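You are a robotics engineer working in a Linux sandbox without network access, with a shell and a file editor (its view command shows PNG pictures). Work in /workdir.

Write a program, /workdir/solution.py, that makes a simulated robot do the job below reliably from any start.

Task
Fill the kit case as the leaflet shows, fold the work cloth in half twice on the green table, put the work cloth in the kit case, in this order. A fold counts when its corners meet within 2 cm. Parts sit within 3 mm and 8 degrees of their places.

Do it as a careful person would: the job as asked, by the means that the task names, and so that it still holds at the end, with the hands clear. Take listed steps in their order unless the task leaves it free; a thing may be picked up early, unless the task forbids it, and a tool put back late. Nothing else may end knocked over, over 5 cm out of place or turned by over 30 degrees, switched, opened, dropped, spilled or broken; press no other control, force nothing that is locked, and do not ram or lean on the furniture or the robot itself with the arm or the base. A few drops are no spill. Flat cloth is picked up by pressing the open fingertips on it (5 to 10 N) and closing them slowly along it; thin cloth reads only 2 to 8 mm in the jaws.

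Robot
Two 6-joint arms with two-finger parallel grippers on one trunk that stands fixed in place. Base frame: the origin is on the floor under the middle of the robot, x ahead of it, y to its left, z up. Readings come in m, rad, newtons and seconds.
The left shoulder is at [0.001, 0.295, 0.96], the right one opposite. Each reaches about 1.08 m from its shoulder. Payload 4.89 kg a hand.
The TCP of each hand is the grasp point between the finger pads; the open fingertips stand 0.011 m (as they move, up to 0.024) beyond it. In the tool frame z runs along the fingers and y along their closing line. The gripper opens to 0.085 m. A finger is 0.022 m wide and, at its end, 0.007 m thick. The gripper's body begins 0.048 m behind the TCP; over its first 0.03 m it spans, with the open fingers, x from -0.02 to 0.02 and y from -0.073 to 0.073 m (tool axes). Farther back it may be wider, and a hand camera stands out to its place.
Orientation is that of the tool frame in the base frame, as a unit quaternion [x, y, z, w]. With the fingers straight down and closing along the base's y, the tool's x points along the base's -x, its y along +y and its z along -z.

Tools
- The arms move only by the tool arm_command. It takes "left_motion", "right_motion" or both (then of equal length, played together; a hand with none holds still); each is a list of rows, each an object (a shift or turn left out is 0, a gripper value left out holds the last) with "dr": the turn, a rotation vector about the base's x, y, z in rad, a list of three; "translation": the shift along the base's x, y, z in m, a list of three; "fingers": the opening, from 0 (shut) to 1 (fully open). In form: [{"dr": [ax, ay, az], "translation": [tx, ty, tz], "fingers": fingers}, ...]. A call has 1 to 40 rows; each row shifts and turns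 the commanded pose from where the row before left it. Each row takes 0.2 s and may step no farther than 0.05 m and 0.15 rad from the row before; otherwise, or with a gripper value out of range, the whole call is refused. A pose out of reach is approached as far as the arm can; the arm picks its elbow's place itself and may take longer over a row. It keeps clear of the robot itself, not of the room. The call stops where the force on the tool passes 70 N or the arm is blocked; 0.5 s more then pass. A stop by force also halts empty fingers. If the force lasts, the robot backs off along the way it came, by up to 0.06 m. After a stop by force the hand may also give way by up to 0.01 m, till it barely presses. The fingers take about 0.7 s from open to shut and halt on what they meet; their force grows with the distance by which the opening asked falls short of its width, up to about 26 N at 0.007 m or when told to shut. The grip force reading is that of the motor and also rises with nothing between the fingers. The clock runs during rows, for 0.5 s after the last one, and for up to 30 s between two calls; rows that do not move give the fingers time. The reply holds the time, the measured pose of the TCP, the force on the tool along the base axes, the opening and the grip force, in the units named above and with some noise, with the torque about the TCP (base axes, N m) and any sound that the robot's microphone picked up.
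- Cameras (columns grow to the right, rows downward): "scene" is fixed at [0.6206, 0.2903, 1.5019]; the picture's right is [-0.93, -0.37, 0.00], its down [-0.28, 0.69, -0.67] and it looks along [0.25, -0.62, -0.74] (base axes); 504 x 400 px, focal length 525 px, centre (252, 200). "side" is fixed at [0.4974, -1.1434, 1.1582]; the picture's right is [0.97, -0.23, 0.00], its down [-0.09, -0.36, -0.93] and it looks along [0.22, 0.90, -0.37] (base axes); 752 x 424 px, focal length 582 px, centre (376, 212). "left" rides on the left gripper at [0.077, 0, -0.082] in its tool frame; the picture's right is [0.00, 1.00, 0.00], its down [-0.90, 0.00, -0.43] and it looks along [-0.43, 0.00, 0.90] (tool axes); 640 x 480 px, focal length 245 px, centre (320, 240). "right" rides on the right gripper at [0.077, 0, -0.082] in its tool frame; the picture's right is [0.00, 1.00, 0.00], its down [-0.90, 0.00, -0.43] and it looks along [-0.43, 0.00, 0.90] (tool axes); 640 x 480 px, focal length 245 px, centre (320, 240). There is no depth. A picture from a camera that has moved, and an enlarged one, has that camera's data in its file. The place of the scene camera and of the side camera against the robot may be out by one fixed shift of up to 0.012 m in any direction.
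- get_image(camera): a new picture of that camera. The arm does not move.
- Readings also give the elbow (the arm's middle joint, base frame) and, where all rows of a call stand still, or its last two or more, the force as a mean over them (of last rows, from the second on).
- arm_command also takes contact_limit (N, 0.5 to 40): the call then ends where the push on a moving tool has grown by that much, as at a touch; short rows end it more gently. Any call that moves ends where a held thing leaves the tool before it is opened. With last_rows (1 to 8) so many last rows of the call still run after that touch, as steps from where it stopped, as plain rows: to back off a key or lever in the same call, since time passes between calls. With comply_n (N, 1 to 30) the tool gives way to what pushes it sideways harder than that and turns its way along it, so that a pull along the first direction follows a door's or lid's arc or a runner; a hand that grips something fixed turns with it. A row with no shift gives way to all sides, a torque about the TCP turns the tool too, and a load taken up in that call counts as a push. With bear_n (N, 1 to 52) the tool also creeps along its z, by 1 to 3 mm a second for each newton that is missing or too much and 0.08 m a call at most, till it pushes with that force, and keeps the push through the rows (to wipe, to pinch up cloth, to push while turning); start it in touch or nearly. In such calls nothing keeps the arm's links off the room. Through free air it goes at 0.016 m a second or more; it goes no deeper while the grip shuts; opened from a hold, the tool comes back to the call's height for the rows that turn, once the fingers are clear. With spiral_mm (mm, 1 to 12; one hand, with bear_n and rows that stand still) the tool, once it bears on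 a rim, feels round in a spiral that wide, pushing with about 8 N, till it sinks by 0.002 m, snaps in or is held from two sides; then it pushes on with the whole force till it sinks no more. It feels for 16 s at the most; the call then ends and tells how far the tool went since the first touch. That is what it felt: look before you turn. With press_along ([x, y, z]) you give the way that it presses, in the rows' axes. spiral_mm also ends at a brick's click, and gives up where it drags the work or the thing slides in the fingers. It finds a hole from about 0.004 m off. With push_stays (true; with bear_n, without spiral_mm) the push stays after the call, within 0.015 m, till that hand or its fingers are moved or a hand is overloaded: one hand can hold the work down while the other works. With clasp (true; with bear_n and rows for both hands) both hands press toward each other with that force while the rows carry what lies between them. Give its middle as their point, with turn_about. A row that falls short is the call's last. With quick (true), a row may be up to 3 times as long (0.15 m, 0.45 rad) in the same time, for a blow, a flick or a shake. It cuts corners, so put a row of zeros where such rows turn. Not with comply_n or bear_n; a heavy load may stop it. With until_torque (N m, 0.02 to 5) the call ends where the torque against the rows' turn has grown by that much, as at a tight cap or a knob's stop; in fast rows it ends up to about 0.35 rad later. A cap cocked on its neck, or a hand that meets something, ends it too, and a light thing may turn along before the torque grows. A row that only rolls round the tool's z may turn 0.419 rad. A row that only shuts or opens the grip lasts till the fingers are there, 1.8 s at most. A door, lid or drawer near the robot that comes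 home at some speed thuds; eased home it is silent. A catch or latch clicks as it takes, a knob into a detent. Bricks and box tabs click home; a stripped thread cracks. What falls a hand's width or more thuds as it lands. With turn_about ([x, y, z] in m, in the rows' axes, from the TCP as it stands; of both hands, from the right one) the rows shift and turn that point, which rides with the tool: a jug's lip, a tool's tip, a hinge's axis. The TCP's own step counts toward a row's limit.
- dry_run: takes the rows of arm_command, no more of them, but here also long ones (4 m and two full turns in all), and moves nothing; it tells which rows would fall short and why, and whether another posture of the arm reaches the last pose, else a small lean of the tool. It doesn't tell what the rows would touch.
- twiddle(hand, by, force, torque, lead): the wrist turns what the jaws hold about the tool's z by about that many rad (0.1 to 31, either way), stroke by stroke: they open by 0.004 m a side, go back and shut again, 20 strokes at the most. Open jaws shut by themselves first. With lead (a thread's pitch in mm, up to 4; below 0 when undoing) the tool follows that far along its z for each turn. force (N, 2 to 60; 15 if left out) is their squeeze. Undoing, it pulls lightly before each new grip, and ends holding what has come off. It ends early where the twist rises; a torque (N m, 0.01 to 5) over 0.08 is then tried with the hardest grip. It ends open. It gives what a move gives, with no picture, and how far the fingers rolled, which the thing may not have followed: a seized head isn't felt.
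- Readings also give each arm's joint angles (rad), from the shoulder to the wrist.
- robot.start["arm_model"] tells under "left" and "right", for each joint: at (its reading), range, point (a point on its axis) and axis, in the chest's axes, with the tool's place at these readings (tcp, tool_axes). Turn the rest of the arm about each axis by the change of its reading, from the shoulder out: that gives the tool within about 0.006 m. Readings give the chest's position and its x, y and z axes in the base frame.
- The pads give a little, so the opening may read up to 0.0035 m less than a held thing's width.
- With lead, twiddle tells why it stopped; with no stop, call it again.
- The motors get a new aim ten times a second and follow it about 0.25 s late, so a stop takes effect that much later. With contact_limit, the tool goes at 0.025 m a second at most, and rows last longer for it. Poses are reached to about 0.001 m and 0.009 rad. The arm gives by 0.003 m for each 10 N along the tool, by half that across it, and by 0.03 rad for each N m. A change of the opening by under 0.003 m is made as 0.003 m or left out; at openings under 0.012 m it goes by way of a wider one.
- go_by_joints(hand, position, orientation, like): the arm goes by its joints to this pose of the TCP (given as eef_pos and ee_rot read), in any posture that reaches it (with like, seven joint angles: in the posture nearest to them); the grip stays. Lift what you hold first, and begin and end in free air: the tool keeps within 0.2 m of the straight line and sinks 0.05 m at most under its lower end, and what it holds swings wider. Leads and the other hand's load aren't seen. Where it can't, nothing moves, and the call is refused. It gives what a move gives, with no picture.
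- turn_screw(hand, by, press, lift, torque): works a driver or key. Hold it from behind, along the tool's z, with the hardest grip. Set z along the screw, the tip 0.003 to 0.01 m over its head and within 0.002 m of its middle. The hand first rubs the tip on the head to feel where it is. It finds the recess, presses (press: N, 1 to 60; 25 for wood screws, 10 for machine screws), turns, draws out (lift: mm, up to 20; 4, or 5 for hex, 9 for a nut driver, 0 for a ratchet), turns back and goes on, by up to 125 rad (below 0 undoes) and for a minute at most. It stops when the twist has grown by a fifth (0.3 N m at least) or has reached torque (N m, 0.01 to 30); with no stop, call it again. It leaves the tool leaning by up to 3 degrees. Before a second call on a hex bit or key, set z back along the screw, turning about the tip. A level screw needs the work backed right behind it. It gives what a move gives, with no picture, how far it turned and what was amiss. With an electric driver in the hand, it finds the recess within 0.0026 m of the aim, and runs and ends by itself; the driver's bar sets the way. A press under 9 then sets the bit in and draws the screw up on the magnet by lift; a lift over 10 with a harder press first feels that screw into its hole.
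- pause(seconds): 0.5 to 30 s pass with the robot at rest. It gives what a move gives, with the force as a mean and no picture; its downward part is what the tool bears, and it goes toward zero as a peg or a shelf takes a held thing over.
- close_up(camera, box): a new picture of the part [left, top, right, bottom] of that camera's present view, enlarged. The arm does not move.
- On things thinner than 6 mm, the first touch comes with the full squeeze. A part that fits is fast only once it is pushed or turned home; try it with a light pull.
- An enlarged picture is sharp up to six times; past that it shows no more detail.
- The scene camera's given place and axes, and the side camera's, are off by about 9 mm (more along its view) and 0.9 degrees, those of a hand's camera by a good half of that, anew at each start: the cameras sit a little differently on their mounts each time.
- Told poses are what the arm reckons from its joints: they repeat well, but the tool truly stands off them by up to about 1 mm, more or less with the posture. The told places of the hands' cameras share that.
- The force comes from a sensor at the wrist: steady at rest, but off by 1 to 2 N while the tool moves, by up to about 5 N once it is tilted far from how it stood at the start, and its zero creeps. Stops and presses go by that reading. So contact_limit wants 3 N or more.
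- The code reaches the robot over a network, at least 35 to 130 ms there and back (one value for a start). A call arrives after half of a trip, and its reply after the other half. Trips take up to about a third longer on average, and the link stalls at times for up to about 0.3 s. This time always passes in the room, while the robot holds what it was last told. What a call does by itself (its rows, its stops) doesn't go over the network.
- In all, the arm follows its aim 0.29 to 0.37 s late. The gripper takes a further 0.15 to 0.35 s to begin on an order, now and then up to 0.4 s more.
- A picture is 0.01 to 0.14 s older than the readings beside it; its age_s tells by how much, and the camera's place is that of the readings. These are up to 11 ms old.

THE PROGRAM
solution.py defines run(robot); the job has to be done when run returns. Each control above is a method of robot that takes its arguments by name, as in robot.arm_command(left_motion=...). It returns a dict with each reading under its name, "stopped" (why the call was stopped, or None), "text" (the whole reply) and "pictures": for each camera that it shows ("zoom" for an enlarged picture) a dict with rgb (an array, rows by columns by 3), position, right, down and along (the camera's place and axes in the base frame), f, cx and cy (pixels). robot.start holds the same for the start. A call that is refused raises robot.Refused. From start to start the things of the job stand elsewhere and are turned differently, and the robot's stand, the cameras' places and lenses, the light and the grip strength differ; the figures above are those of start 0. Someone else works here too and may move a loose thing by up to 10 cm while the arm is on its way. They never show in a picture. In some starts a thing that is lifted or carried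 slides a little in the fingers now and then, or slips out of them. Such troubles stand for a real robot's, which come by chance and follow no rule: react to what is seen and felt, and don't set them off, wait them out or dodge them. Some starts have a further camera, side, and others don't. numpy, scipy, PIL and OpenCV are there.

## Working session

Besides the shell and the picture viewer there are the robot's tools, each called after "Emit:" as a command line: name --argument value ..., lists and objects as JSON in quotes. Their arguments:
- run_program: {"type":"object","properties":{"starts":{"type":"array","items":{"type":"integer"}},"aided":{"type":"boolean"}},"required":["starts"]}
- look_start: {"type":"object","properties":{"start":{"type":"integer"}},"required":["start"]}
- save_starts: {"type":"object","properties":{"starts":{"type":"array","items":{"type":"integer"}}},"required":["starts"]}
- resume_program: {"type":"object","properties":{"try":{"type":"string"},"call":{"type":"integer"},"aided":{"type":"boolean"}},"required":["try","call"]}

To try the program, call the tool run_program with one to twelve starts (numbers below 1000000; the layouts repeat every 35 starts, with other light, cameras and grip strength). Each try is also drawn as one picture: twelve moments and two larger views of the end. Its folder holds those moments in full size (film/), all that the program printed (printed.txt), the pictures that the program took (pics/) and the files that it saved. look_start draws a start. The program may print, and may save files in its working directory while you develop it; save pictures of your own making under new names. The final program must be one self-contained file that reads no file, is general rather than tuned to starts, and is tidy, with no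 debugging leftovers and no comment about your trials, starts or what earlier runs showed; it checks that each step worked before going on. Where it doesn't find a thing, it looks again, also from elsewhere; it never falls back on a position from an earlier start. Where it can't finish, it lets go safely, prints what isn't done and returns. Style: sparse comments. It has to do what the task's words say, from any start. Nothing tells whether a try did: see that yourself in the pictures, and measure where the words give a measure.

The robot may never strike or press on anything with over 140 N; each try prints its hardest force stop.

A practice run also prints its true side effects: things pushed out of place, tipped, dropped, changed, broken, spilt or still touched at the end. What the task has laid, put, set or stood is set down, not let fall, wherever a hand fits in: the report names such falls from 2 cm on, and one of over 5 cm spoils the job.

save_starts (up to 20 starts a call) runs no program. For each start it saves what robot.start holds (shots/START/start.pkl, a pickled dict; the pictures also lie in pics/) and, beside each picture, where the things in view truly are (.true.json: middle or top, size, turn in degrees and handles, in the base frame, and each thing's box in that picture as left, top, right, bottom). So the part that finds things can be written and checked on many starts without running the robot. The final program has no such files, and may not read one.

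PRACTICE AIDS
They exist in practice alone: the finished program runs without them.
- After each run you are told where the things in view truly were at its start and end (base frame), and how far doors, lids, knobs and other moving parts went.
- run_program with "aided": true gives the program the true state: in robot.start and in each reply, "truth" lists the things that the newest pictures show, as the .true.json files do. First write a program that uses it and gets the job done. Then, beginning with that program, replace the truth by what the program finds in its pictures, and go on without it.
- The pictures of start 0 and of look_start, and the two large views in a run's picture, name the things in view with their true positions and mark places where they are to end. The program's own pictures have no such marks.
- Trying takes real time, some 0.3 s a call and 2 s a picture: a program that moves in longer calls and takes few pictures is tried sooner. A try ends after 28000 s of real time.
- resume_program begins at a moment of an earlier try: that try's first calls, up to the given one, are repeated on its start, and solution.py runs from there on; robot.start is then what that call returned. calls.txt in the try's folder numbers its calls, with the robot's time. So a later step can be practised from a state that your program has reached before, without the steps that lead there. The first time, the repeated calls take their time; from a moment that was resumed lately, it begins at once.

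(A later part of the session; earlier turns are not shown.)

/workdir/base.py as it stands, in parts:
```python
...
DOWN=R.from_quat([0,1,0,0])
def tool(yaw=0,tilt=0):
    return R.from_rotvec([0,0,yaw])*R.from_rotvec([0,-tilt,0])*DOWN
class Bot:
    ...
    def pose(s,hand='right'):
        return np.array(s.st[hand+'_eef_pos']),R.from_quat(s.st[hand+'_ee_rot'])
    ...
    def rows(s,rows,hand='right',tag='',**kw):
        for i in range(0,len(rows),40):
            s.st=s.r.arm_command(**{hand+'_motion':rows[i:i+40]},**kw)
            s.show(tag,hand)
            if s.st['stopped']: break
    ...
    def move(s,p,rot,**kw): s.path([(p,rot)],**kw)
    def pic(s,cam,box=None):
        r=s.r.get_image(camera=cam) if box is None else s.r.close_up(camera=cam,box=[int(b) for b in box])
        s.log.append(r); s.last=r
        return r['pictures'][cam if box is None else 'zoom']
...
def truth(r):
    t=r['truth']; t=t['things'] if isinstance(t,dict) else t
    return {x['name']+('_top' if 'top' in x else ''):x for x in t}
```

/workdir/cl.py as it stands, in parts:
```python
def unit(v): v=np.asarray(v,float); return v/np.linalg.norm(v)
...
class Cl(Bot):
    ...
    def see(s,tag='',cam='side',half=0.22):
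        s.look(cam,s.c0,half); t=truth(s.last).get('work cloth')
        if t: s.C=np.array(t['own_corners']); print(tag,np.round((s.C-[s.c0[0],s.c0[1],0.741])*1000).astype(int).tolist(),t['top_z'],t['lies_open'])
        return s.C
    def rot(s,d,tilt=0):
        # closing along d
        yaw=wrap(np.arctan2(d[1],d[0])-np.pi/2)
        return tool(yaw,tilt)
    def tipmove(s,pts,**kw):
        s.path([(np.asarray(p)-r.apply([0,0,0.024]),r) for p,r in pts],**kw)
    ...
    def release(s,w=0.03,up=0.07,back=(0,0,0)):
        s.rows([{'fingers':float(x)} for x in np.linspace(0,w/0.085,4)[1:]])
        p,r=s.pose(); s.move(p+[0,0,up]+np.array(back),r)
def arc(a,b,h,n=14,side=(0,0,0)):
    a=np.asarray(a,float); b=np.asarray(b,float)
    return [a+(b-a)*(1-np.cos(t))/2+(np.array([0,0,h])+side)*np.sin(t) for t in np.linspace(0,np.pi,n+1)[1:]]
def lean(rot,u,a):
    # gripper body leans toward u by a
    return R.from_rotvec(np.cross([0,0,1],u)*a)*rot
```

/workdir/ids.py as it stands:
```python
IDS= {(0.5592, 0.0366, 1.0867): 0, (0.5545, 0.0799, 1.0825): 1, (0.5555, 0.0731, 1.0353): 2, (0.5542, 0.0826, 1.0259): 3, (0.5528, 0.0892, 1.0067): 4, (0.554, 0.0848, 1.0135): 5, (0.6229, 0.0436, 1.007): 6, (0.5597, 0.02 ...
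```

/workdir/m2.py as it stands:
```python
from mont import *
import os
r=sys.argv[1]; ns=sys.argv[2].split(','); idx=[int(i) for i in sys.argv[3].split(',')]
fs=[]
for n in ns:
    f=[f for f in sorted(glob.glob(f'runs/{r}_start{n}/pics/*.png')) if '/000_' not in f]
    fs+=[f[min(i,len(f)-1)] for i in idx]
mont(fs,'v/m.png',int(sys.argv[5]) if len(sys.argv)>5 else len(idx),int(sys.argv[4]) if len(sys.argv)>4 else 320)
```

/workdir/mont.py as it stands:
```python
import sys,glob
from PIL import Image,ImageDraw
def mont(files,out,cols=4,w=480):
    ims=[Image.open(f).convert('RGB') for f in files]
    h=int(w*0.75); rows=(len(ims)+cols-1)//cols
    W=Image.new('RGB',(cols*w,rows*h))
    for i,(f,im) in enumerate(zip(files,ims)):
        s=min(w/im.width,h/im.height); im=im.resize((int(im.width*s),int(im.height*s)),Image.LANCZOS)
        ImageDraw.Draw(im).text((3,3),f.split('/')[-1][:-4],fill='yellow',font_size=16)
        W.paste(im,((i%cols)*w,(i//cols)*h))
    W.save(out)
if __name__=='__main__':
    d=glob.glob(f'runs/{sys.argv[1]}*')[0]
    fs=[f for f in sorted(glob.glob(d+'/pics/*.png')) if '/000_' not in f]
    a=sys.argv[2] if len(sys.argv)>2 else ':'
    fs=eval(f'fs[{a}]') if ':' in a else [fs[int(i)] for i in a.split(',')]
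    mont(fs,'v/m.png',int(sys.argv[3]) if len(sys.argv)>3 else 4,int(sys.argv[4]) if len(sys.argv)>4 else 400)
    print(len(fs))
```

View /workdir/v/m.png

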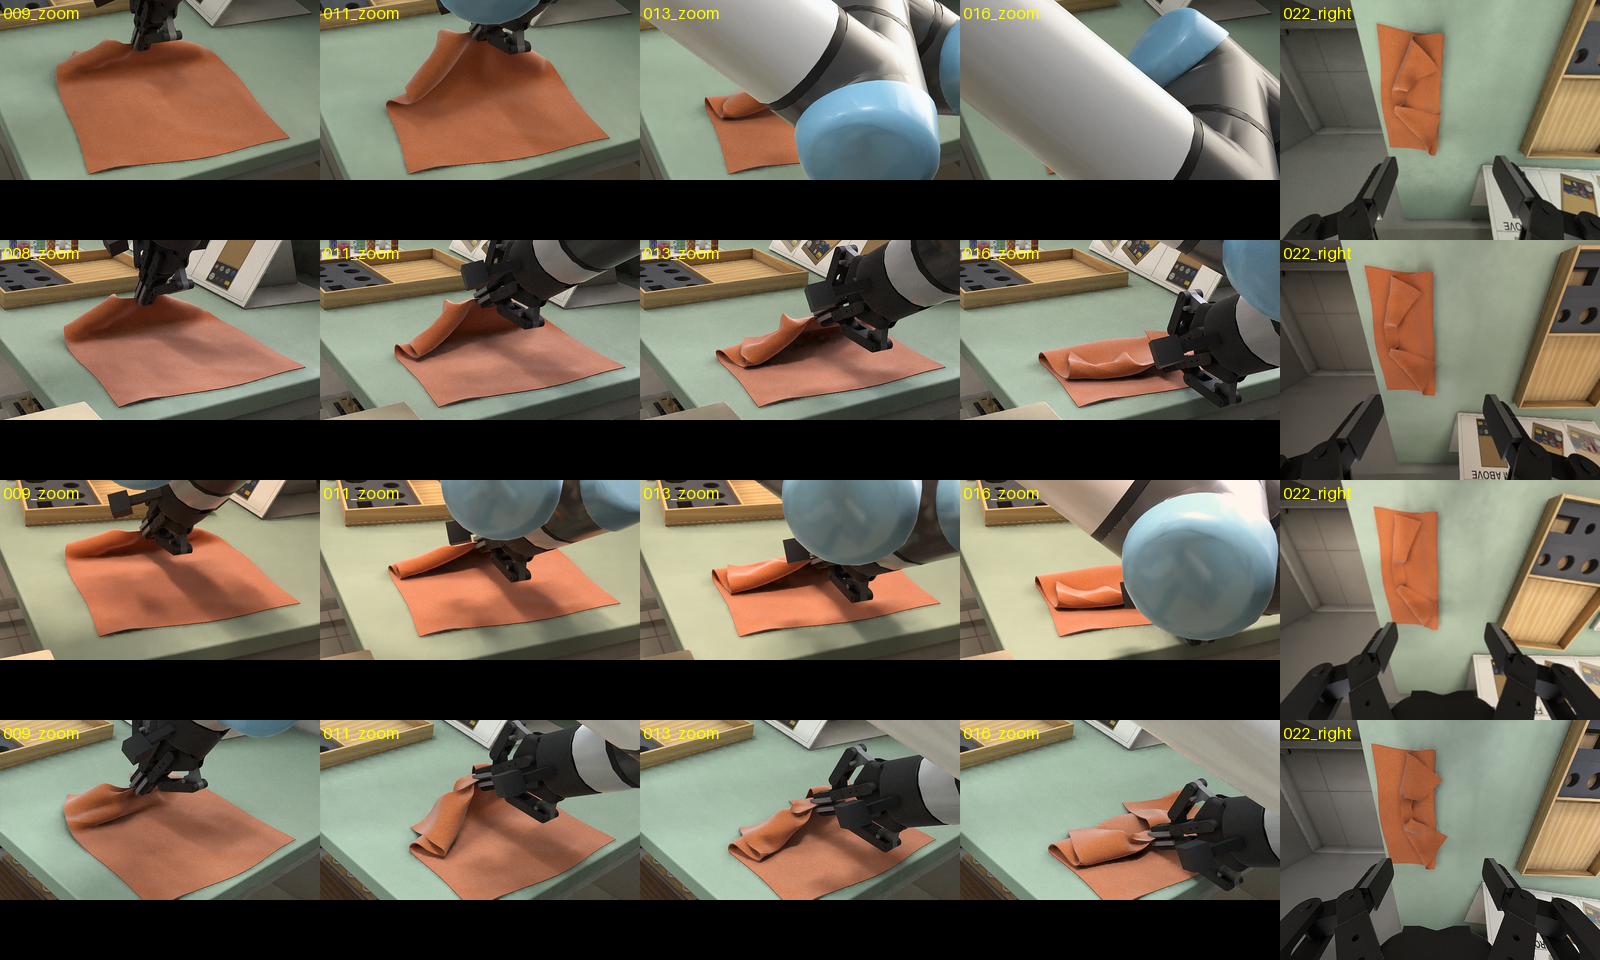

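```bash
cd /workdir; cat >> cl.py <<'E'
def reach(hand,tip,rot):
    z=rot.apply([0,0,1]); W=np.asarray(tip)-0.266*z; sg=1 if hand=='left' else -1
    d=W-np.array([0.06,0.42*sg,0.96]); az=np.arctan2(d[1],d[0])+sg*np.arcsin(0.134/np.hypot(d[0],d[1]))
    n=np.array([-np.sin(az),np.cos(az),0]); a5=unit(np.cross(z,n))
    e=d-0.1*a5; return np.linalg.norm(e-n*(e@n))
class Two(Cl):
    def tip(s,hand='right'):
        p,r=s.pose(hand); return p+r.apply([0,0,0.024])
    def both(s,pts,step=0.03,fl=None,fr=None,tag='',**kw):
        cur={h:s.pose(h) for h in('left','right')}; rows={'left':[],'right':[]}
        for L,Rr in pts:
            tg={h:(np.asarray(p)-r.apply([0,0,0.024]),r) for h,(p,r) in(('left',L),('right',Rr))}
            d={h:(tg[h][0]-cur[h][0],(tg[h][1]*cur[h][1].inv()).as_rotvec()) for h in tg}
            n=int(max(1,*[np.ceil(np.linalg.norm(d[h][0])/step) for h in d],*[np.ceil(np.linalg.norm(d[h][1])/0.13) for h in d]))
            for h in d: rows[h]+=[{'translation':(d[h][0]/n).tolist(),'dr':(d[h][1]/n).tolist()} for _ in range(n)]
            cur=tg
        if fl is not None: rows['left'][0]['fingers']=fl
        if fr is not None: rows['right'][0]['fingers']=fr
        for i in range(0,len(rows['left']),40):
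            s.st=s.r.arm_command(left_motion=rows['left'][i:i+40],right_motion=rows['right'][i:i+40],**kw)
            if s.st['stopped']: print('STOP',s.st['stopped'])
        if tag: print(tag,np.round(s.tip('left'),3),np.round(s.tip(),3),s.st['left_width'],s.st['right_width'])
    def pinch(s,g,rot,w=0.03,shift=(0,0,0),force=7,n=8,hand='right'):
        f=w/0.085; z=rot.apply([0,0,1]); x=rot.apply([1,0,0])
        low=0.011*abs(x[2]); g=np.array(g)-(x*np.sign(-x[2])*0.011*min(1,abs(x[2])*6))*[1,1,0]
        s.tipmove([([g[0],g[1],0.80],rot),([g[0],g[1],0.75+low],rot)],fingers=f,hand=hand)
        s.tipmove([([g[0],g[1],0.73],rot)],contact_limit=3.5,hand=hand)
        s.rows([{'fingers':f}]*2+[{'fingers':float(x),'translation':(np.array(shift)/n).tolist()} for x in np.linspace(f,0,n+1)[1:]]+[{'fingers':0}]*3,bear_n=force,press_along=[0,0,-1],hand=hand)
        print('pinched',hand,s.st[hand+'_width'],np.round(s.tip(hand),4))
    def drag(s,g,yaw,g2,yaw2):
        s.tipmove([([g[0],g[1],0.80],tool(yaw)),([g[0],g[1],0.74],tool(yaw))],fingers=1)
        s.tipmove([([g[0],g[1],0.72],tool(yaw))],contact_limit=3.5)
        d=(np.array(g2)-g)*[1,1,0]; n=int(np.ceil(max(np.linalg.norm(d)/0.012,abs(yaw2-yaw)/0.04)))
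        s.rows([{'fingers':1}]*2+[{'translation':(d/n).tolist(),'dr':[0,0,(yaw2-yaw)/n]}]*n,bear_n=4)
        p,r=s.pose(); s.move(p+[0,0,0.06],r)
E
cat > e4.py <<'E'
def run(robot):
    b=Two(robot); n=b.n; T=truth(robot.start)
    edge=T['green table_top']['top'][0]-0.33
    k=T['kit case']; a=np.radians(k['yaw']+90); ky=min((R.from_rotvec([0,0,a]).apply([x,-0.1,0])+k['centre'])[1] for x in(-0.16,0))
    C=b.C.copy(); N1=np.array([edge+0.025,ky-0.02,0.741])
    v=unit(C[1]-C[0]); u=np.array([-v[1],v[0],0]); yaw=np.arctan2(u[1],u[0])
    b.drag(C[0]+v*0.11+u*0.04,yaw,N1+[0.04,-0.11,0],0)
    C=b.see('dragged'); print('want',np.round((N1-b.c0)*1000))
    v=unit(C[1]-C[0]); u=np.array([-v[1],v[0],0])
    gl=C[0]+unit(u+v)*0.025; gr=C[1]+unit(u-v)*0.025
    rl=tool(np.radians(-48),np.radians(42)); rr=tool(np.radians(45),0)
    print('reach',reach('left',gl,rl),reach('left',gl+[0.09,0,0.15],rl))
    b.both([((gl+[-0.03,0,0.12],rl),(gr+[0,0,0.12],rr))])
    b.pinch(gl,rl,0.025,hand='left'); b.pinch(gr,rr,0.025)
    b.see('pinched')
    L0,R0=b.tip('left'),b.tip()
    sp=0.228-np.linalg.norm((L0-R0)[:2]); print('spread',sp); L1=L0.copy(); R1=R0+[0,-sp*0.5,0]
    def go(pts,**kw): b.both([((np.array([x,L1[1],z+0.741]),rl),(np.array([x,R1[1],z+0.741]),rr)) for x,z in pts],**kw)
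    x0=edge+0.025
    go([(x0,0.10),(x0-0.03,0.2),(x0-0.06,0.26),(x0-0.07,0.26),(x0-0.07,0.22)],tag='hang'); b.see('hang',half=0.3)
    go([(x0+0.0,0.225),(x0+0.05,0.215),(x0+0.09,0.17),(x0+0.10,0.15)],step=0.015,tag='peak'); C=b.see('peak',half=0.3); b.pic('right')
    xb=(C[2][0]+C[3][0])/2+0.017
    go([(x0+0.10,0.11),(xb+0.06,0.07)],step=0.015,tag='mid'); C=b.see('mid');  b.pic('right')
    xb=(C[2][0]+C[3][0])/2+0.017
    go([(xb+0.02,0.03),(xb,0.012)],step=0.012,tag='down'); b.see('down')
    f=[{'fingers':x} for x in (0.1,0.2,0.3,0.35)]
    b.st=robot.arm_command(left_motion=f,right_motion=f)
    go([(xb-0.03,0.06),(xb-0.05,0.15)]); b.see('rel')
    b.both([(([0.5,0.2,1.0],DOWN),([0.68,b.c0[1],0.9],DOWN))],fr=1); b.pic('right')
E
cat base.py ids.py cl.py e4.py > solution.py
```

```text
(no output)
```

Emit:
run_program --starts '[0,7]' --aided true

```text
start 0: the program ran to its end; ended at 54 s after 28 calls; force stops 0; side effects: none; picture: runs/007_start0/film.png
truly, at the start (base frame, m): kit case middle [0.79, -0.303, 0.755], turned -85.0 degrees; amber bead tube middle [0.814, -0.135, 0.772], turned -90.0 degrees; rose kit spool middle [0.75, -0.135, 0.766], turned -90.0 degrees; mint kit spool middle [0.815, -0.069, 0.766], turned -90.0 degrees; blue bead tube middle [0.751, -0.069, 0.772], turned -90.0 degrees; clasp tin middle [0.678, -0.133, 0.759], turned -90.0 degrees; needle case middle [0.872, -0.135, 0.77], turned -90.0 degrees; glue stick middle [0.873, -0.069, 0.775], turned -90.0 degrees; wax block middle [0.679, -0.066, 0.76], turned 0.0 degrees; work cloth middle [0.831, -0.6, 0.741], its own corners [[0.685, -0.477, 0.741], [0.706, -0.736, 0.741], [0.968, -0.719, 0.741], [0.947, -0.46, 0.741]], 100% lying open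; green table top [0.9, -0.145, 0.74], turned -90.0 degrees; kit case top [0.854, -0.297, 0.746], turned -85.0 degrees; teal t-shirt middle [0.757, 0.217, 0.762], its own corners (two of the hem, then the upper outer ends) [[0.706, 0.21, 0.745], [0.725, 0.219, 0.742], [0.795, 0.16, 0.741], [0.673, 0.295, 0.741]], the middle of its top edge [0.805, 0.261, 0.742], 23% lying open; goods tray middle [0.769, -0.102, 0.746], turned -90.0 degrees
truly, at the end (base frame, m): kit case middle [0.79, -0.303, 0.755], turned -85.0 degrees; amber bead tube middle [0.814, -0.135, 0.772], turned -90.0 degrees; rose kit spool middle [0.75, -0.135, 0.766], turned -90.0 degrees; mint kit spool middle [0.815, -0.069, 0.766], turned -90.0 degrees; blue bead tube middle [0.751, -0.069, 0.772], turned -90.0 degrees; clasp tin middle [0.678, -0.133, 0.759], turned -90.0 degrees; needle case middle [0.872, -0.135, 0.77], turned -90.0 degrees; glue stick middle [0.873, -0.069, 0.775], turned -90.0 degrees; wax block middle [0.679, -0.066, 0.76], turned 0.0 degrees; work cloth middle [0.664, -0.564, 0.743], its own corners [[0.595, -0.442, 0.753], [0.596, -0.692, 0.745], [0.598, -0.684, 0.741], [0.621, -0.425, 0.741]], 51% lying open; green table top [0.9, -0.145, 0.74], turned -90.0 degrees; kit case top [0.854, -0.297, 0.746], turned -85.0 degrees; teal t-shirt middle [0.757, 0.217, 0.762], its own corners (two of the hem, then the upper outer ends) [[0.706, 0.21, 0.745], [0.725, 0.219, 0.742], [0.795, 0.16, 0.741], [0.673, 0.295, 0.741]], the middle of its top edge [0.805, 0.261, 0.742], 23% lying open; calculator middle [0.45, -0.88, 0.81], turned 174.0 degrees
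dragged [[-233, 162, 0], [-232, -99, 0], [30, -102, 0], [30, 158, 0]] 0.743 1.0
want [-231.  161.    0.]
reach 0.7784859534708133 0.8250866366354637
pinched left 0.002 [ 0.617  -0.4607  0.7489]
pinched right 0.0015 [ 0.6129 -0.6784  0.7413]
pinched [[-230, 158, 14], [-230, -97, 4], [16, -102, 0], [20, 158, 0]] 0.756 0.97
spread 0.010704897399158725
hang [ 0.524 -0.462  0.961] [ 0.524 -0.683  0.958] 0.002 0.0015
hang [[-322, 158, 226], [-318, -101, 221], [-328, -85, -20], [-274, 168, -6]] 0.967 0.16
peak [ 0.673 -0.46   0.925] [ 0.678 -0.683  0.92 ] 0.002 0.0015
peak [[-174, 160, 189], [-165, -101, 183], [-230, -86, 0], [-206, 173, 0]] 0.93 0.36
mid [ 0.681 -0.459  0.894] [ 0.686 -0.683  0.886] 0.002 0.0015
mid [[-165, 160, 159], [-156, -101, 148], [-229, -86, 0], [-206, 173, 0]] 0.9 0.42
down [ 0.627 -0.461  0.753] [ 0.626 -0.684  0.754] 0.002 0.0015
down [[-220, 158, 18], [-218, -102, 16], [-230, -86, 0], [-206, 173, 0]] 0.762 0.51
rel [[-232, 156, 12], [-231, -94, 4], [-229, -86, 0], [-206, 173, 0]] 0.755 0.51

start 7: the program ran to its end; ended at 51 s after 28 calls; force stops 0; side effects: none; picture: runs/007_start7/film.png
truly, at the start (base frame, m): kit case middle [0.765, -0.241, 0.755], turned -90.0 degrees; amber bead tube middle [0.801, -0.083, 0.772], turned -90.0 degrees; rose kit spool middle [0.737, -0.083, 0.766], turned -90.0 degrees; mint kit spool middle [0.801, -0.017, 0.766], turned -90.0 degrees; blue bead tube middle [0.737, -0.017, 0.772], turned -90.0 degrees; clasp tin middle [0.665, -0.082, 0.759], turned -90.0 degrees; needle case middle [0.859, -0.083, 0.77], turned -90.0 degrees; glue stick middle [0.859, -0.017, 0.775], turned -90.0 degrees; wax block middle [0.665, -0.015, 0.76], turned 0.0 degrees; work cloth middle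 [0.761, -0.551, 0.741], its own corners [[0.627, -0.415, 0.741], [0.624, -0.675, 0.741], [0.887, -0.682, 0.741], [0.89, -0.421, 0.741]], 100% lying open; green table top [0.9, -0.095, 0.74], turned -90.0 degrees; kit case top [0.829, -0.241, 0.746], turned -90.0 degrees; goods tray middle [0.755, -0.05, 0.746], turned -90.0 degrees; teal t-shirt middle [0.757, 0.267, 0.762], its own corners (two of the hem, then the upper outer ends) [[0.706, 0.26, 0.745], [0.725, 0.268, 0.742], [0.795, 0.209, 0.741], [0.673, 0.345, 0.741]], the middle of its top edge [0.805, 0.311, 0.742], 23% lying open
truly, at the end (base frame, m): kit case middle [0.765, -0.241, 0.755], turned -90.0 degrees; amber bead tube middle [0.801, -0.083, 0.772], turned -90.0 degrees; rose kit spool middle [0.737, -0.083, 0.766], turned -90.0 degrees; mint kit spool middle [0.801, -0.017, 0.766], turned -90.0 degrees; blue bead tube middle [0.737, -0.017, 0.772], turned -90.0 degrees; clasp tin middle [0.665, -0.082, 0.759], turned -90.0 degrees; needle case middle [0.859, -0.083, 0.77], turned -90.0 degrees; glue stick middle [0.859, -0.017, 0.775], turned -90.0 degrees; wax block middle [0.665, -0.015, 0.76], turned 0.0 degrees; work cloth middle [0.675, -0.429, 0.747], its own corners [[0.698, -0.364, 0.752], [0.586, -0.382, 0.741], [0.703, -0.55, 0.741], [0.699, -0.349, 0.741]], 42% lying open; green table top [0.9, -0.095, 0.74], turned -90.0 degrees; kit case top [0.829, -0.241, 0.746], turned -90.0 degrees; teal t-shirt middle [0.757, 0.267, 0.762], its own corners (two of the hem, then the upper outer ends) [[0.706, 0.26, 0.745], [0.725, 0.268, 0.742], [0.795, 0.209, 0.741], [0.673, 0.345, 0.741]], the middle of its top edge [0.805, 0.311, 0.742], 23% lying open; calculator middle [0.45, -0.83,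 0.81], turned 174.0 degrees
dragged [[-161, 187, 0], [-165, -73, 0], [97, -82, 0], [102, 179, 0]] 0.744 1.0
want [-162.  187.    0.]
reach 0.7154416129186135 0.7655477725751334
pinched left 0.0017 [ 0.6202 -0.3854  0.7484]
pinched right 0.002 [ 0.6107 -0.6031  0.7418]
pinched [[-157, 185, 13], [-166, -68, 1], [83, -84, 0], [94, 176, 0]] 0.758 0.97
spread 0.010509123499171824
STOP stopped in row 6 (right hand): the held thing left the tool; the commanded pose is now the measured one
hang [ 0.585 -0.385  0.873] [ 0.584 -0.609  0.871] 0.0017 0.0007
hang [[-191, 185, 138], [-213, 14, -30], [17, -48, 0], [8, 206, 0]] 0.879 0.76
peak [ 0.695 -0.386  0.891] [ 0.696 -0.608  0.891] 0.0017 0.0007
peak [[-82, 185, 156], [-186, 160, 0], [-53, -1, 0], [-63, 201, 0]] 0.897 0.36
mid [ 0.777 -0.385  0.811] [ 0.776 -0.608  0.811] 0.0017 0.0007
mid [[0, 186, 76], [-169, 166, 0], [-54, -2, 0], [-56, 199, 0]] 0.817 0.42
down [ 0.719 -0.386  0.753] [ 0.719 -0.609  0.753] 0.0017 0.0007
down [[-58, 184, 17], [-172, 166, 0], [-54, -2, 0], [-58, 199, 1]] 0.767 0.41
rel [[-59, 184, 11], [-171, 166, 0], [-54, -2, 0], [-58, 199, 0]] 0.765 0.42
```

```bash
cd /workdir; python3 m2.py 007 0,7 1,2,3,4,5,7,8,9 400 4
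```

```text
(no output)
```

View /workdir/v/m.png

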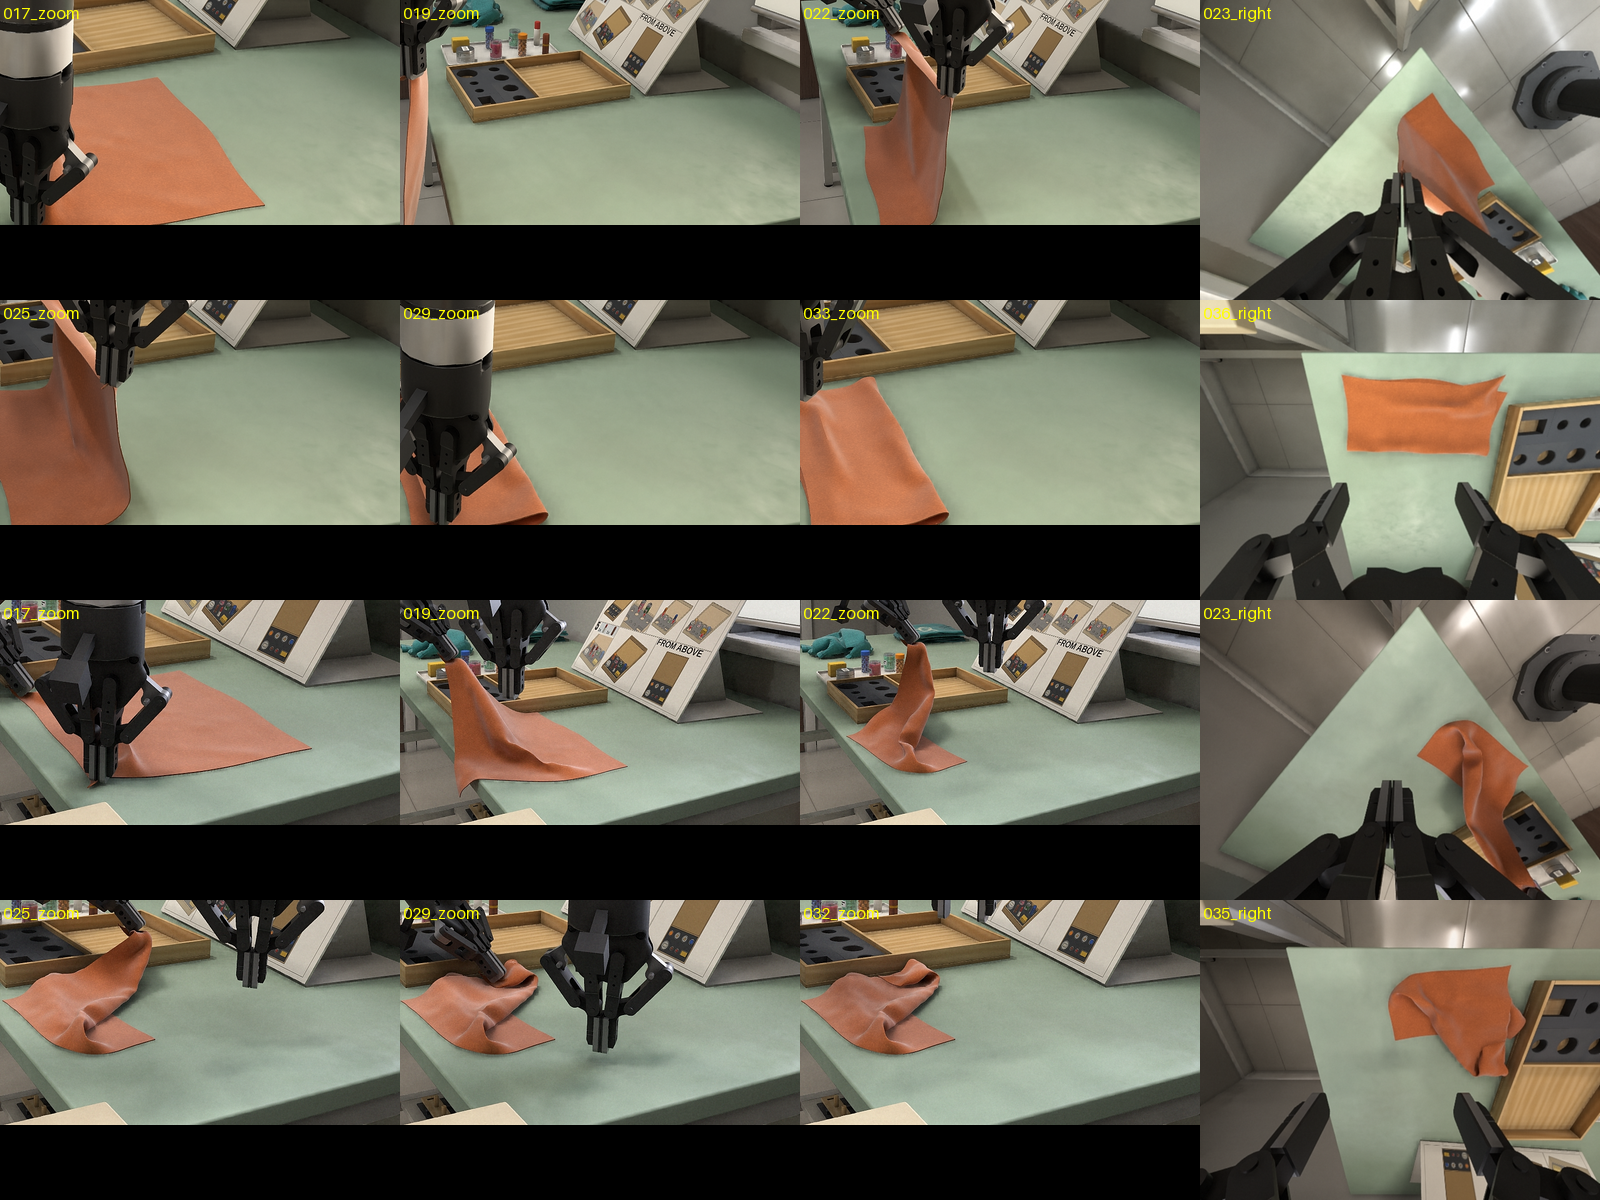

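```bash
cd /workdir; cat > e5.py <<'E'
def fold1(b,robot,T):
    edge=T['green table_top']['top'][0]-0.33
    k=T['kit case']; a=np.radians(k['yaw']+90); ky=min((R.from_rotvec([0,0,a]).apply([x,-0.1,0])+k['centre'])[1] for x in(-0.16,0))
    C=b.C.copy(); N1=np.array([edge+0.025,ky-0.03,0.741])
    v=unit(C[1]-C[0]); u=np.array([-v[1],v[0],0]); yaw=np.arctan2(u[1],u[0])
    b.drag(C[0]+v*0.11+u*0.04,yaw,N1+[0.04,-0.11,0],0)
    C=b.see('dragged')
    v=unit(C[1]-C[0]); u=np.array([-v[1],v[0],0])
    gl=C[0]+unit(u+v)*0.028; gr=C[1]+unit(u-v)*0.028
    rl=tool(np.radians(-48),np.radians(42)); rr=tool(np.radians(45),0)
    b.both([((gl+[-0.03,0,0.12],rl),(gr+[0,0,0.12],rr))])
    b.pinch(gl,rl,0.028,hand='left'); b.pinch(gr,rr,0.028)
    L0,R0=b.tip('left'),b.tip(); ol=L0-gl; 
    L1=L0.copy(); R1=R0+[0,0.006,0]
    def go(pts,**kw):
        b.both([((np.array([x+ol[0],L1[1],z+0.741+ol[2]]),rl),(np.array([x,R1[1],z+0.741]),rr)) for x,z in pts],**kw)
        print('  F',b.st['left_contact_force'],b.st['right_contact_force'])
    x0=edge+0.025
    go([(x0+0.02,0.03)],tag='lift')
    go([(x0,0.10),(x0-0.03,0.2),(x0-0.06,0.26),(x0-0.07,0.26),(x0-0.07,0.22)],tag='hang'); b.see('hang',half=0.3)
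    go([(x0-0.02,0.225),(x0+0.04,0.21),(x0+0.075,0.17),(x0+0.085,0.15)],step=0.015,tag='peak'); C=b.see('peak',half=0.3); b.pic('right')
    go([(x0+0.085,0.11)],step=0.015,tag='mid'); C=b.see('mid');  b.pic('right')
    v=unit((C[2]-C[3])*[1,1,0]); u=np.array([-v[1],v[0],0])
    el=C[3]+unit(u+v)*0.03+ol; er=C[2]+unit(u-v)*0.03
    b.both([((el+u*d+[0,0,z],rl),(er+u*d+[0,0,z],rr)) for d,z in((0.05,0.07),(0.02,0.03),(0,0.008))],step=0.012,tag='down'); b.see('down')
    f=[{'fingers':x} for x in (0.1,0.2,0.3,0.35)]
    b.st=robot.arm_command(left_motion=f,right_motion=f)
    b.both([((el+[-0.02,0.02,0.05],rl),(er+[0,0,0.05],rr)),((el+[-0.08,0.08,0.15],rl),(er+[0,0,0.15],rr))])
    b.both([(([0.45,0.2,1.0],DOWN),([0.68,(el[1]+er[1])/2,0.9],DOWN))],fr=1); b.pic('right')
    b.c0=np.array([0.66,(el[1]+er[1])/2,0.741]); b.see('fold1')
def fold2(b,robot,kind):
    C=b.C.copy(); A=(C[0]+C[3])/2; B=(C[1]+C[2])/2; v=unit((B-A)*[1,1,0]); u=np.array([-v[1],v[0],0]); yaw=np.arctan2(v[1],v[0])
    if kind=='flip':
        g=A+v*0.02+u*0.055; rot=b.rot(u); r0=lean(rot,-v,np.radians(25)); r1=lean(rot,v,np.radians(60))
        b.pinch(g,r0,0.03); b.see('pinch'); p0=b.tip(); e=B-v*0.02+u*0.055; e[2]=0.757
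        pts=[(p,lean(rot,v,np.radians(-25+85*min(1,1.3*(i+1)/14)))) for i,p in enumerate(arc(p0,e,0.085))]
        b.tipmove(pts[:7]); b.see('mid'); b.tipmove(pts[7:]); b.see('end'); b.release(back=v*0.04)
    else:
        g=B-v*0.02+u*0.055; rot=b.rot(u if kind=='lay' else v)
        b.pinch(g,rot,0.03); b.see('pinch'); p0=b.tip()
        def go(pts,**kw): b.tipmove([(p0+v*d+[0,0,z],rot) for d,z in pts],**kw)
        go([(0,0.05),(-0.01,0.15),(-0.03,0.26),(-0.02,0.27),(-0.06,0.225),(-0.11,0.19),(-0.135,0.15),(-0.14,0.11)],step=0.02); C=b.see('mid')
        B=(C[0]+C[3])/2; e=B-v*0.02+u*0.055; e[2]=0.741
        b.tipmove([(e-v*d+[0,0,z],rot) for d,z in((0.06,0.075),(0.02,0.035),(0,0.014))],step=0.012); b.see('end'); b.release()
    b.move([0.68,b.c0[1],0.9],DOWN,fingers=1); b.pic('right'); b.see('fold2')
def run(robot):
    b=Two(robot); n=b.n; T=truth(robot.start)
    fold1(b,robot,T)
    fold2(b,robot,{0:'flip',7:'lay',4:'lay2'}[n])
E
cat base.py ids.py cl.py e5.py > solution.py
```

```text
(no output)
```

Emit:
run_program --starts '[0,7,4]' --aided true

```text
start 0: the program ran to its end; ended at 76 s after 41 calls; force stops 0; side effects: none; picture: runs/008_start0/film.png
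truly, at the start (base frame, m): kit case middle [0.79, -0.303, 0.755], turned -85.0 degrees; amber bead tube middle [0.814, -0.135, 0.772], turned -90.0 degrees; rose kit spool middle [0.75, -0.135, 0.766], turned -90.0 degrees; mint kit spool middle [0.815, -0.069, 0.766], turned -90.0 degrees; blue bead tube middle [0.751, -0.069, 0.772], turned -90.0 degrees; clasp tin middle [0.678, -0.133, 0.759], turned -90.0 degrees; needle case middle [0.872, -0.135, 0.77], turned -90.0 degrees; glue stick middle [0.873, -0.069, 0.775], turned -90.0 degrees; wax block middle [0.679, -0.066, 0.76], turned 0.0 degrees; work cloth middle [0.831, -0.6, 0.741], its own corners [[0.685, -0.477, 0.741], [0.706, -0.736, 0.741], [0.968, -0.719, 0.741], [0.947, -0.46, 0.741]], 100% lying open; green table top [0.9, -0.145, 0.74], turned -90.0 degrees; kit case top [0.854, -0.297, 0.746], turned -85.0 degrees; teal t-shirt middle [0.757, 0.217, 0.762], its own corners (two of the hem, then the upper outer ends) [[0.706, 0.21, 0.745], [0.725, 0.219, 0.742], [0.795, 0.16, 0.741], [0.673, 0.295, 0.741]], the middle of its top edge [0.805, 0.261, 0.742], 23% lying open; goods tray middle [0.769, -0.102, 0.746], turned -90.0 degrees
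truly, at the end (base frame, m): kit case middle [0.79, -0.303, 0.755], turned -85.0 degrees; amber bead tube middle [0.814, -0.135, 0.772], turned -90.0 degrees; rose kit spool middle [0.75, -0.135, 0.766], turned -90.0 degrees; mint kit spool middle [0.815, -0.069, 0.766], turned -90.0 degrees; blue bead tube middle [0.751, -0.069, 0.772], turned -90.0 degrees; clasp tin middle [0.678, -0.133, 0.759], turned -90.0 degrees; needle case middle [0.872, -0.135, 0.77], turned -90.0 degrees; glue stick middle [0.873, -0.069, 0.775], turned -90.0 degrees; wax block middle [0.679, -0.066, 0.76], turned 0.0 degrees; work cloth middle [0.618, -0.597, 0.745], its own corners [[0.569, -0.694, 0.741], [0.558, -0.662, 0.746], [0.556, -0.67, 0.741], [0.538, -0.502, 0.721]], 36% lying open; green table top [0.9, -0.145, 0.74], turned -90.0 degrees; kit case top [0.854, -0.297, 0.746], turned -85.0 degrees; teal t-shirt middle [0.757, 0.217, 0.762], its own corners (two of the hem, then the upper outer ends) [[0.706, 0.21, 0.745], [0.725, 0.219, 0.742], [0.795, 0.16, 0.741], [0.673, 0.295, 0.741]], the middle of its top edge [0.805, 0.261, 0.742], 23% lying open; calculator middle [0.45, -0.88, 0.81], turned 174.0 degrees
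dragged [[-232, 152, 0], [-233, -108, 0], [30, -113, 0], [31, 148, 0]] 0.743 1.0
pinched left 0.0025 [ 0.6207 -0.4726  0.7488]
pinched right 0.002 [ 0.6142 -0.6851  0.7414]
lift [ 0.621 -0.472  0.778] [ 0.615 -0.679  0.769] 0.0025 0.0015
  F [-1.1, -0.2, 2.1] [0.5, 1.0, 0.0]
hang [ 0.531 -0.474  0.97 ] [ 0.525 -0.68   0.961] 0.0025 0.0015
  F [-1.1, 0.0, 2.4] [1.4, 1.2, -0.3]
hang [[-318, 147, 239], [-318, -98, 226], [-340, -84, -15], [-263, 161, 4]] 0.98 0.17
peak [ 0.648 -0.472  0.948] [ 0.652 -0.679  0.931] 0.0025 0.0015
  F [-1.3, -0.2, 2.6] [-0.1, 2.3, 0.3]
peak [[-200, 149, 218], [-192, -97, 196], [-265, -87, 0], [-230, 163, 0]] 0.959 0.4
mid [ 0.658 -0.471  0.922] [ 0.664 -0.678  0.897] 0.0025 0.002
  F [-1.1, -1.3, 2.3] [0.7, 2.3, -0.5]
mid [[-190, 151, 192], [-180, -97, 162], [-263, -83, 0], [-250, 177, 0]] 0.933 0.46
down [ 0.602 -0.451  0.758] [ 0.586 -0.661  0.749] 0.0025 0.002
down [[-247, 170, 27], [-259, -79, 15], [-266, -82, 0], [-250, 177, 0]] 0.768 0.52
fold1 [[-82, 131, 15], [-97, -117, 7], [-100, -125, 0], [-83, 135, 0]] 0.756 0.53
pinched right 0.0025 [ 0.6311 -0.456   0.746 ]
pinch [[-57, 144, 12], [-101, -106, 7], [-104, -113, 0], [-61, 142, 0]] 0.761 0.49
mid [[-61, 38, 119], [-101, -106, 7], [-104, -114, 0], [-74, 143, 2]] 0.86 0.45
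end [[-71, -99, 60], [-101, -106, 7], [-104, -114, 0], [-124, 53, -18]] 0.801 0.35
fold2 [[-91, -138, 0], [-102, -106, 5], [-104, -114, 0], [-122, 54, -20]] 0.771 0.36

start 7: the program ran to its end; ended at 78 s after 41 calls; force stops 0; side effects: none; picture: runs/008_start7/film.png
truly, at the start (base frame, m): kit case middle [0.765, -0.241, 0.755], turned -90.0 degrees; amber bead tube middle [0.801, -0.083, 0.772], turned -90.0 degrees; rose kit spool middle [0.737, -0.083, 0.766], turned -90.0 degrees; mint kit spool middle [0.801, -0.017, 0.766], turned -90.0 degrees; blue bead tube middle [0.737, -0.017, 0.772], turned -90.0 degrees; clasp tin middle [0.665, -0.082, 0.759], turned -90.0 degrees; needle case middle [0.859, -0.083, 0.77], turned -90.0 degrees; glue stick middle [0.859, -0.017, 0.775], turned -90.0 degrees; wax block middle [0.665, -0.015, 0.76], turned 0.0 degrees; work cloth middle [0.761, -0.551, 0.741], its own corners [[0.627, -0.415, 0.741], [0.624, -0.675, 0.741], [0.887, -0.682, 0.741], [0.89, -0.421, 0.741]], 100% lying open; green table top [0.9, -0.095, 0.74], turned -90.0 degrees; kit case top [0.829, -0.241, 0.746], turned -90.0 degrees; goods tray middle [0.755, -0.05, 0.746], turned -90.0 degrees; teal t-shirt middle [0.757, 0.267, 0.762], its own corners (two of the hem, then the upper outer ends) [[0.706, 0.26, 0.745], [0.725, 0.268, 0.742], [0.795, 0.209, 0.741], [0.673, 0.345, 0.741]], the middle of its top edge [0.805, 0.311, 0.742], 23% lying open
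truly, at the end (base frame, m): kit case middle [0.767, -0.238, 0.755], turned -91.0 degrees; amber bead tube middle [0.801, -0.083, 0.772], turned -90.0 degrees; rose kit spool middle [0.737, -0.083, 0.766], turned -90.0 degrees; mint kit spool middle [0.801, -0.017, 0.766], turned -90.0 degrees; blue bead tube middle [0.737, -0.017, 0.772], turned -90.0 degrees; clasp tin middle [0.665, -0.082, 0.759], turned -90.0 degrees; needle case middle [0.859, -0.083, 0.77], turned -90.0 degrees; glue stick middle [0.859, -0.017, 0.775], turned -90.0 degrees; wax block middle [0.665, -0.015, 0.76], turned 0.0 degrees; work cloth middle [0.664, -0.474, 0.752], its own corners [[0.585, -0.492, 0.744], [0.624, -0.51, 0.761], [0.677, -0.523, 0.749], [0.634, -0.568, 0.743]], 29% lying open; green table top [0.9, -0.095, 0.74], turned -90.0 degrees; kit case top [0.831, -0.238, 0.746], turned -91.0 degrees; teal t-shirt middle [0.757, 0.267, 0.762], its own corners (two of the hem, then the upper outer ends) [[0.706, 0.26, 0.745], [0.725, 0.268, 0.742], [0.795, 0.209, 0.741], [0.673, 0.345, 0.741]], the middle of its top edge [0.805, 0.311, 0.742], 23% lying open; calculator middle [0.45, -0.83, 0.81], turned 174.0 degrees; kit leaflet middle [1.081, -0.292, 0.873], turned -96.0 degrees
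dragged [[-160, 178, 0], [-164, -82, 0], [98, -90, 0], [103, 170, 0]] 0.744 1.0
pinched left 0.0026 [ 0.6219 -0.3966  0.7483]
pinched right 0.0007 [ 0.6134 -0.6098  0.7417]
lift [ 0.621 -0.397  0.777] [ 0.615 -0.605  0.768] 0.0023 0.0003
  F [0.3, 0.9, -1.5] [-0.4, -0.2, -0.5]
hang [ 0.53  -0.396  0.969] [ 0.525 -0.604  0.961] 0.0023 0.0003
  F [0.5, 0.8, -1.3] [0.1, 0.5, -0.1]
hang [[-249, 175, 237], [-253, -67, 216], [-267, -51, -26], [-200, 197, 3]] 0.978 0.16
peak [ 0.684 -0.398  0.899] [ 0.68  -0.604  0.891] 0.0023 0.0003
  F [0.2, 0.7, -0.9] [0.0, 0.7, 0.0]
peak [[-93, 174, 167], [-98, -68, 145], [-211, -45, -2], [-161, 209, 2]] 0.908 0.53
mid [ 0.685 -0.397  0.858] [ 0.68  -0.604  0.851] 0.0023 0.0003
  F [0.1, 0.5, -0.9] [0.1, 0.0, 0.7]
mid [[-93, 175, 126], [-99, -67, 106], [-211, -45, -2], [-160, 209, 2]] 0.867 0.57
down [ 0.619 -0.371  0.759] [ 0.571 -0.577  0.747] 0.0026 0.0003
down [[-159, 200, 27], [-208, -38, 2], [-213, -45, -5], [-160, 209, 2]] 0.768 0.53
fold1 [[-60, 132, 16], [-111, -112, -1], [-116, -119, -4], [-63, 136, 0]] 0.757 0.54
pinched right 0.0026 [ 0.6043 -0.5821  0.7426]
pinch [[-61, 126, 15], [-96, -121, 2], [-99, -128, 1], [-64, 129, 0]] 0.756 0.5
mid [[-73, -14, 4], [-51, 15, 76], [-46, -16, 83], [-24, -88, 3]] 0.862 0.24
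end [[-75, -18, 3], [-30, -45, 18], [17, -51, 7], [-26, -94, 2]] 0.786 0.29
fold2 [[-75, -18, 3], [-36, -36, 20], [17, -49, 8], [-26, -94, 2]] 0.787 0.29

start 4: the program ran to its end; ended at 82 s after 41 calls; force stops 0; side effects: none; picture: runs/008_start4/film.png
truly, at the start (base frame, m): kit case middle [0.748, -0.143, 0.755], turned -92.0 degrees; amber bead tube middle [0.801, 0.017, 0.772], turned -90.0 degrees; rose kit spool middle [0.737, 0.017, 0.766], turned -90.0 degrees; mint kit spool middle [0.801, 0.083, 0.766], turned -90.0 degrees; blue bead tube middle [0.737, 0.083, 0.772], turned -90.0 degrees; clasp tin middle [0.665, 0.018, 0.759], turned -90.0 degrees; needle case middle [0.859, 0.017, 0.77], turned -90.0 degrees; glue stick middle [0.859, 0.083, 0.775], turned -90.0 degrees; wax block middle [0.665, 0.085, 0.76], turned 0.0 degrees; work cloth middle [0.775, -0.455, 0.741], its own corners [[0.651, -0.31, 0.741], [0.631, -0.569, 0.741], [0.892, -0.593, 0.741], [0.913, -0.334, 0.741]], 100% lying open; green table top [0.9, 0.005, 0.74], turned -90.0 degrees; kit case top [0.812, -0.145, 0.746], turned -92.0 degrees; goods tray middle [0.755, 0.05, 0.746], turned -90.0 degrees; calculator middle [0.45, -0.73, 0.81], turned 174.0 degrees; teal t-shirt middle [0.757, 0.367, 0.762], its own corners (two of the hem, then the upper outer ends) [[0.706, 0.36, 0.745], [0.725, 0.369, 0.742], [0.795, 0.31, 0.741], [0.673, 0.445, 0.741]], the middle of its top edge [0.805, 0.411, 0.742], 23% lying open
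truly, at the end (base frame, m): kit case middle [0.748, -0.143, 0.755], turned -92.0 degrees; amber bead tube middle [0.801, 0.017, 0.772], turned -90.0 degrees; rose kit spool middle [0.737, 0.017, 0.766], turned -90.0 degrees; mint kit spool middle [0.801, 0.083, 0.766], turned -90.0 degrees; blue bead tube middle [0.737, 0.083, 0.772], turned -90.0 degrees; clasp tin middle [0.665, 0.018, 0.759], turned -90.0 degrees; needle case middle [0.859, 0.017, 0.77], turned -90.0 degrees; glue stick middle [0.859, 0.083, 0.775], turned -90.0 degrees; wax block middle [0.665, 0.085, 0.76], turned 0.0 degrees; work cloth middle [0.678, -0.387, 0.75], its own corners [[0.6, -0.403, 0.746], [0.622, -0.414, 0.751], [0.679, -0.416, 0.752], [0.636, -0.435, 0.741]], 26% lying open; green table top [0.9, 0.005, 0.74], turned -90.0 degrees; kit case top [0.812, -0.145, 0.746], turned -92.0 degrees; calculator middle [0.45, -0.73, 0.81], turned 174.0 degrees; teal t-shirt middle [0.757, 0.367, 0.762], its own corners (two of the hem, then the upper outer ends) [[0.706, 0.36, 0.745], [0.725, 0.369, 0.742], [0.795, 0.31, 0.741], [0.673, 0.445, 0.741]], the middle of its top edge [0.805, 0.411, 0.742], 23% lying open; goods tray middle [0.755, 0.05, 0.746], turned -90.0 degrees
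dragged [[-176, 178, 0], [-180, -82, 0], [83, -90, 0], [87, 172, 0]] 0.744 1.0
pinched left 0.002 [ 0.6207 -0.2991  0.749 ]
pinched right 0.0015 [ 0.6129 -0.5125  0.7417]
lift [ 0.62  -0.299  0.779] [ 0.614 -0.507  0.768] 0.002 0.0015
  F [0.1, -0.6, 0.7] [0.3, 1.0, -0.6]
hang [ 0.53  -0.301  0.969] [ 0.525 -0.507  0.961] 0.002 0.0015
  F [-1.7, 0.0, 0.5] [0.7, 0.7, 0.6]
hang [[-263, 174, 237], [-264, -73, 225], [-282, -58, -15], [-207, 188, 3]] 0.978 0.16
peak [ 0.685 -0.3    0.9  ] [ 0.681 -0.506  0.891] 0.002 0.0015
  F [-0.6, -0.9, 0.6] [0.4, 0.5, 0.7]
peak [[-108, 176, 167], [-109, -72, 155], [-211, -54, 0], [-168, 202, 0]] 0.908 0.5
mid [ 0.685 -0.3    0.86 ] [ 0.679 -0.507  0.851] 0.002 0.0015
  F [-0.5, -0.1, 1.1] [0.0, 1.1, 0.2]
mid [[-108, 174, 127], [-110, -73, 115], [-210, -54, 0], [-168, 202, 0]] 0.868 0.54
down [ 0.626 -0.28   0.757] [ 0.586 -0.488  0.749] 0.002 0.0015
down [[-167, 194, 25], [-204, -52, 13], [-211, -54, 0], [-168, 202, 0]] 0.766 0.51
fold1 [[-55, 134, 14], [-98, -112, 7], [-99, -121, 0], [-56, 135, 0]] 0.755 0.53
pinched right 0.0024 [ 0.6196 -0.4906  0.7423]
pinch [[-60, 129, 11], [-89, -125, 6], [-91, -126, 0], [-58, 131, 0]] 0.762 0.5
mid [[-59, -20, 5], [-65, 10, 107], [20, -32, 16], [-27, -46, 0]] 0.862 0.25
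end [[-60, -19, 5], [-35, -39, 14], [20, -33, 9], [-24, -50, 0]] 0.78 0.24
fold2 [[-60, -19, 5], [-38, -30, 10], [19, -32, 11], [-24, -51, 0]] 0.78 0.26
```

```bash
cd /workdir; python3 m2.py 008 0,7,4 7,9,10,11,12 320
```

```text
(no output)
```

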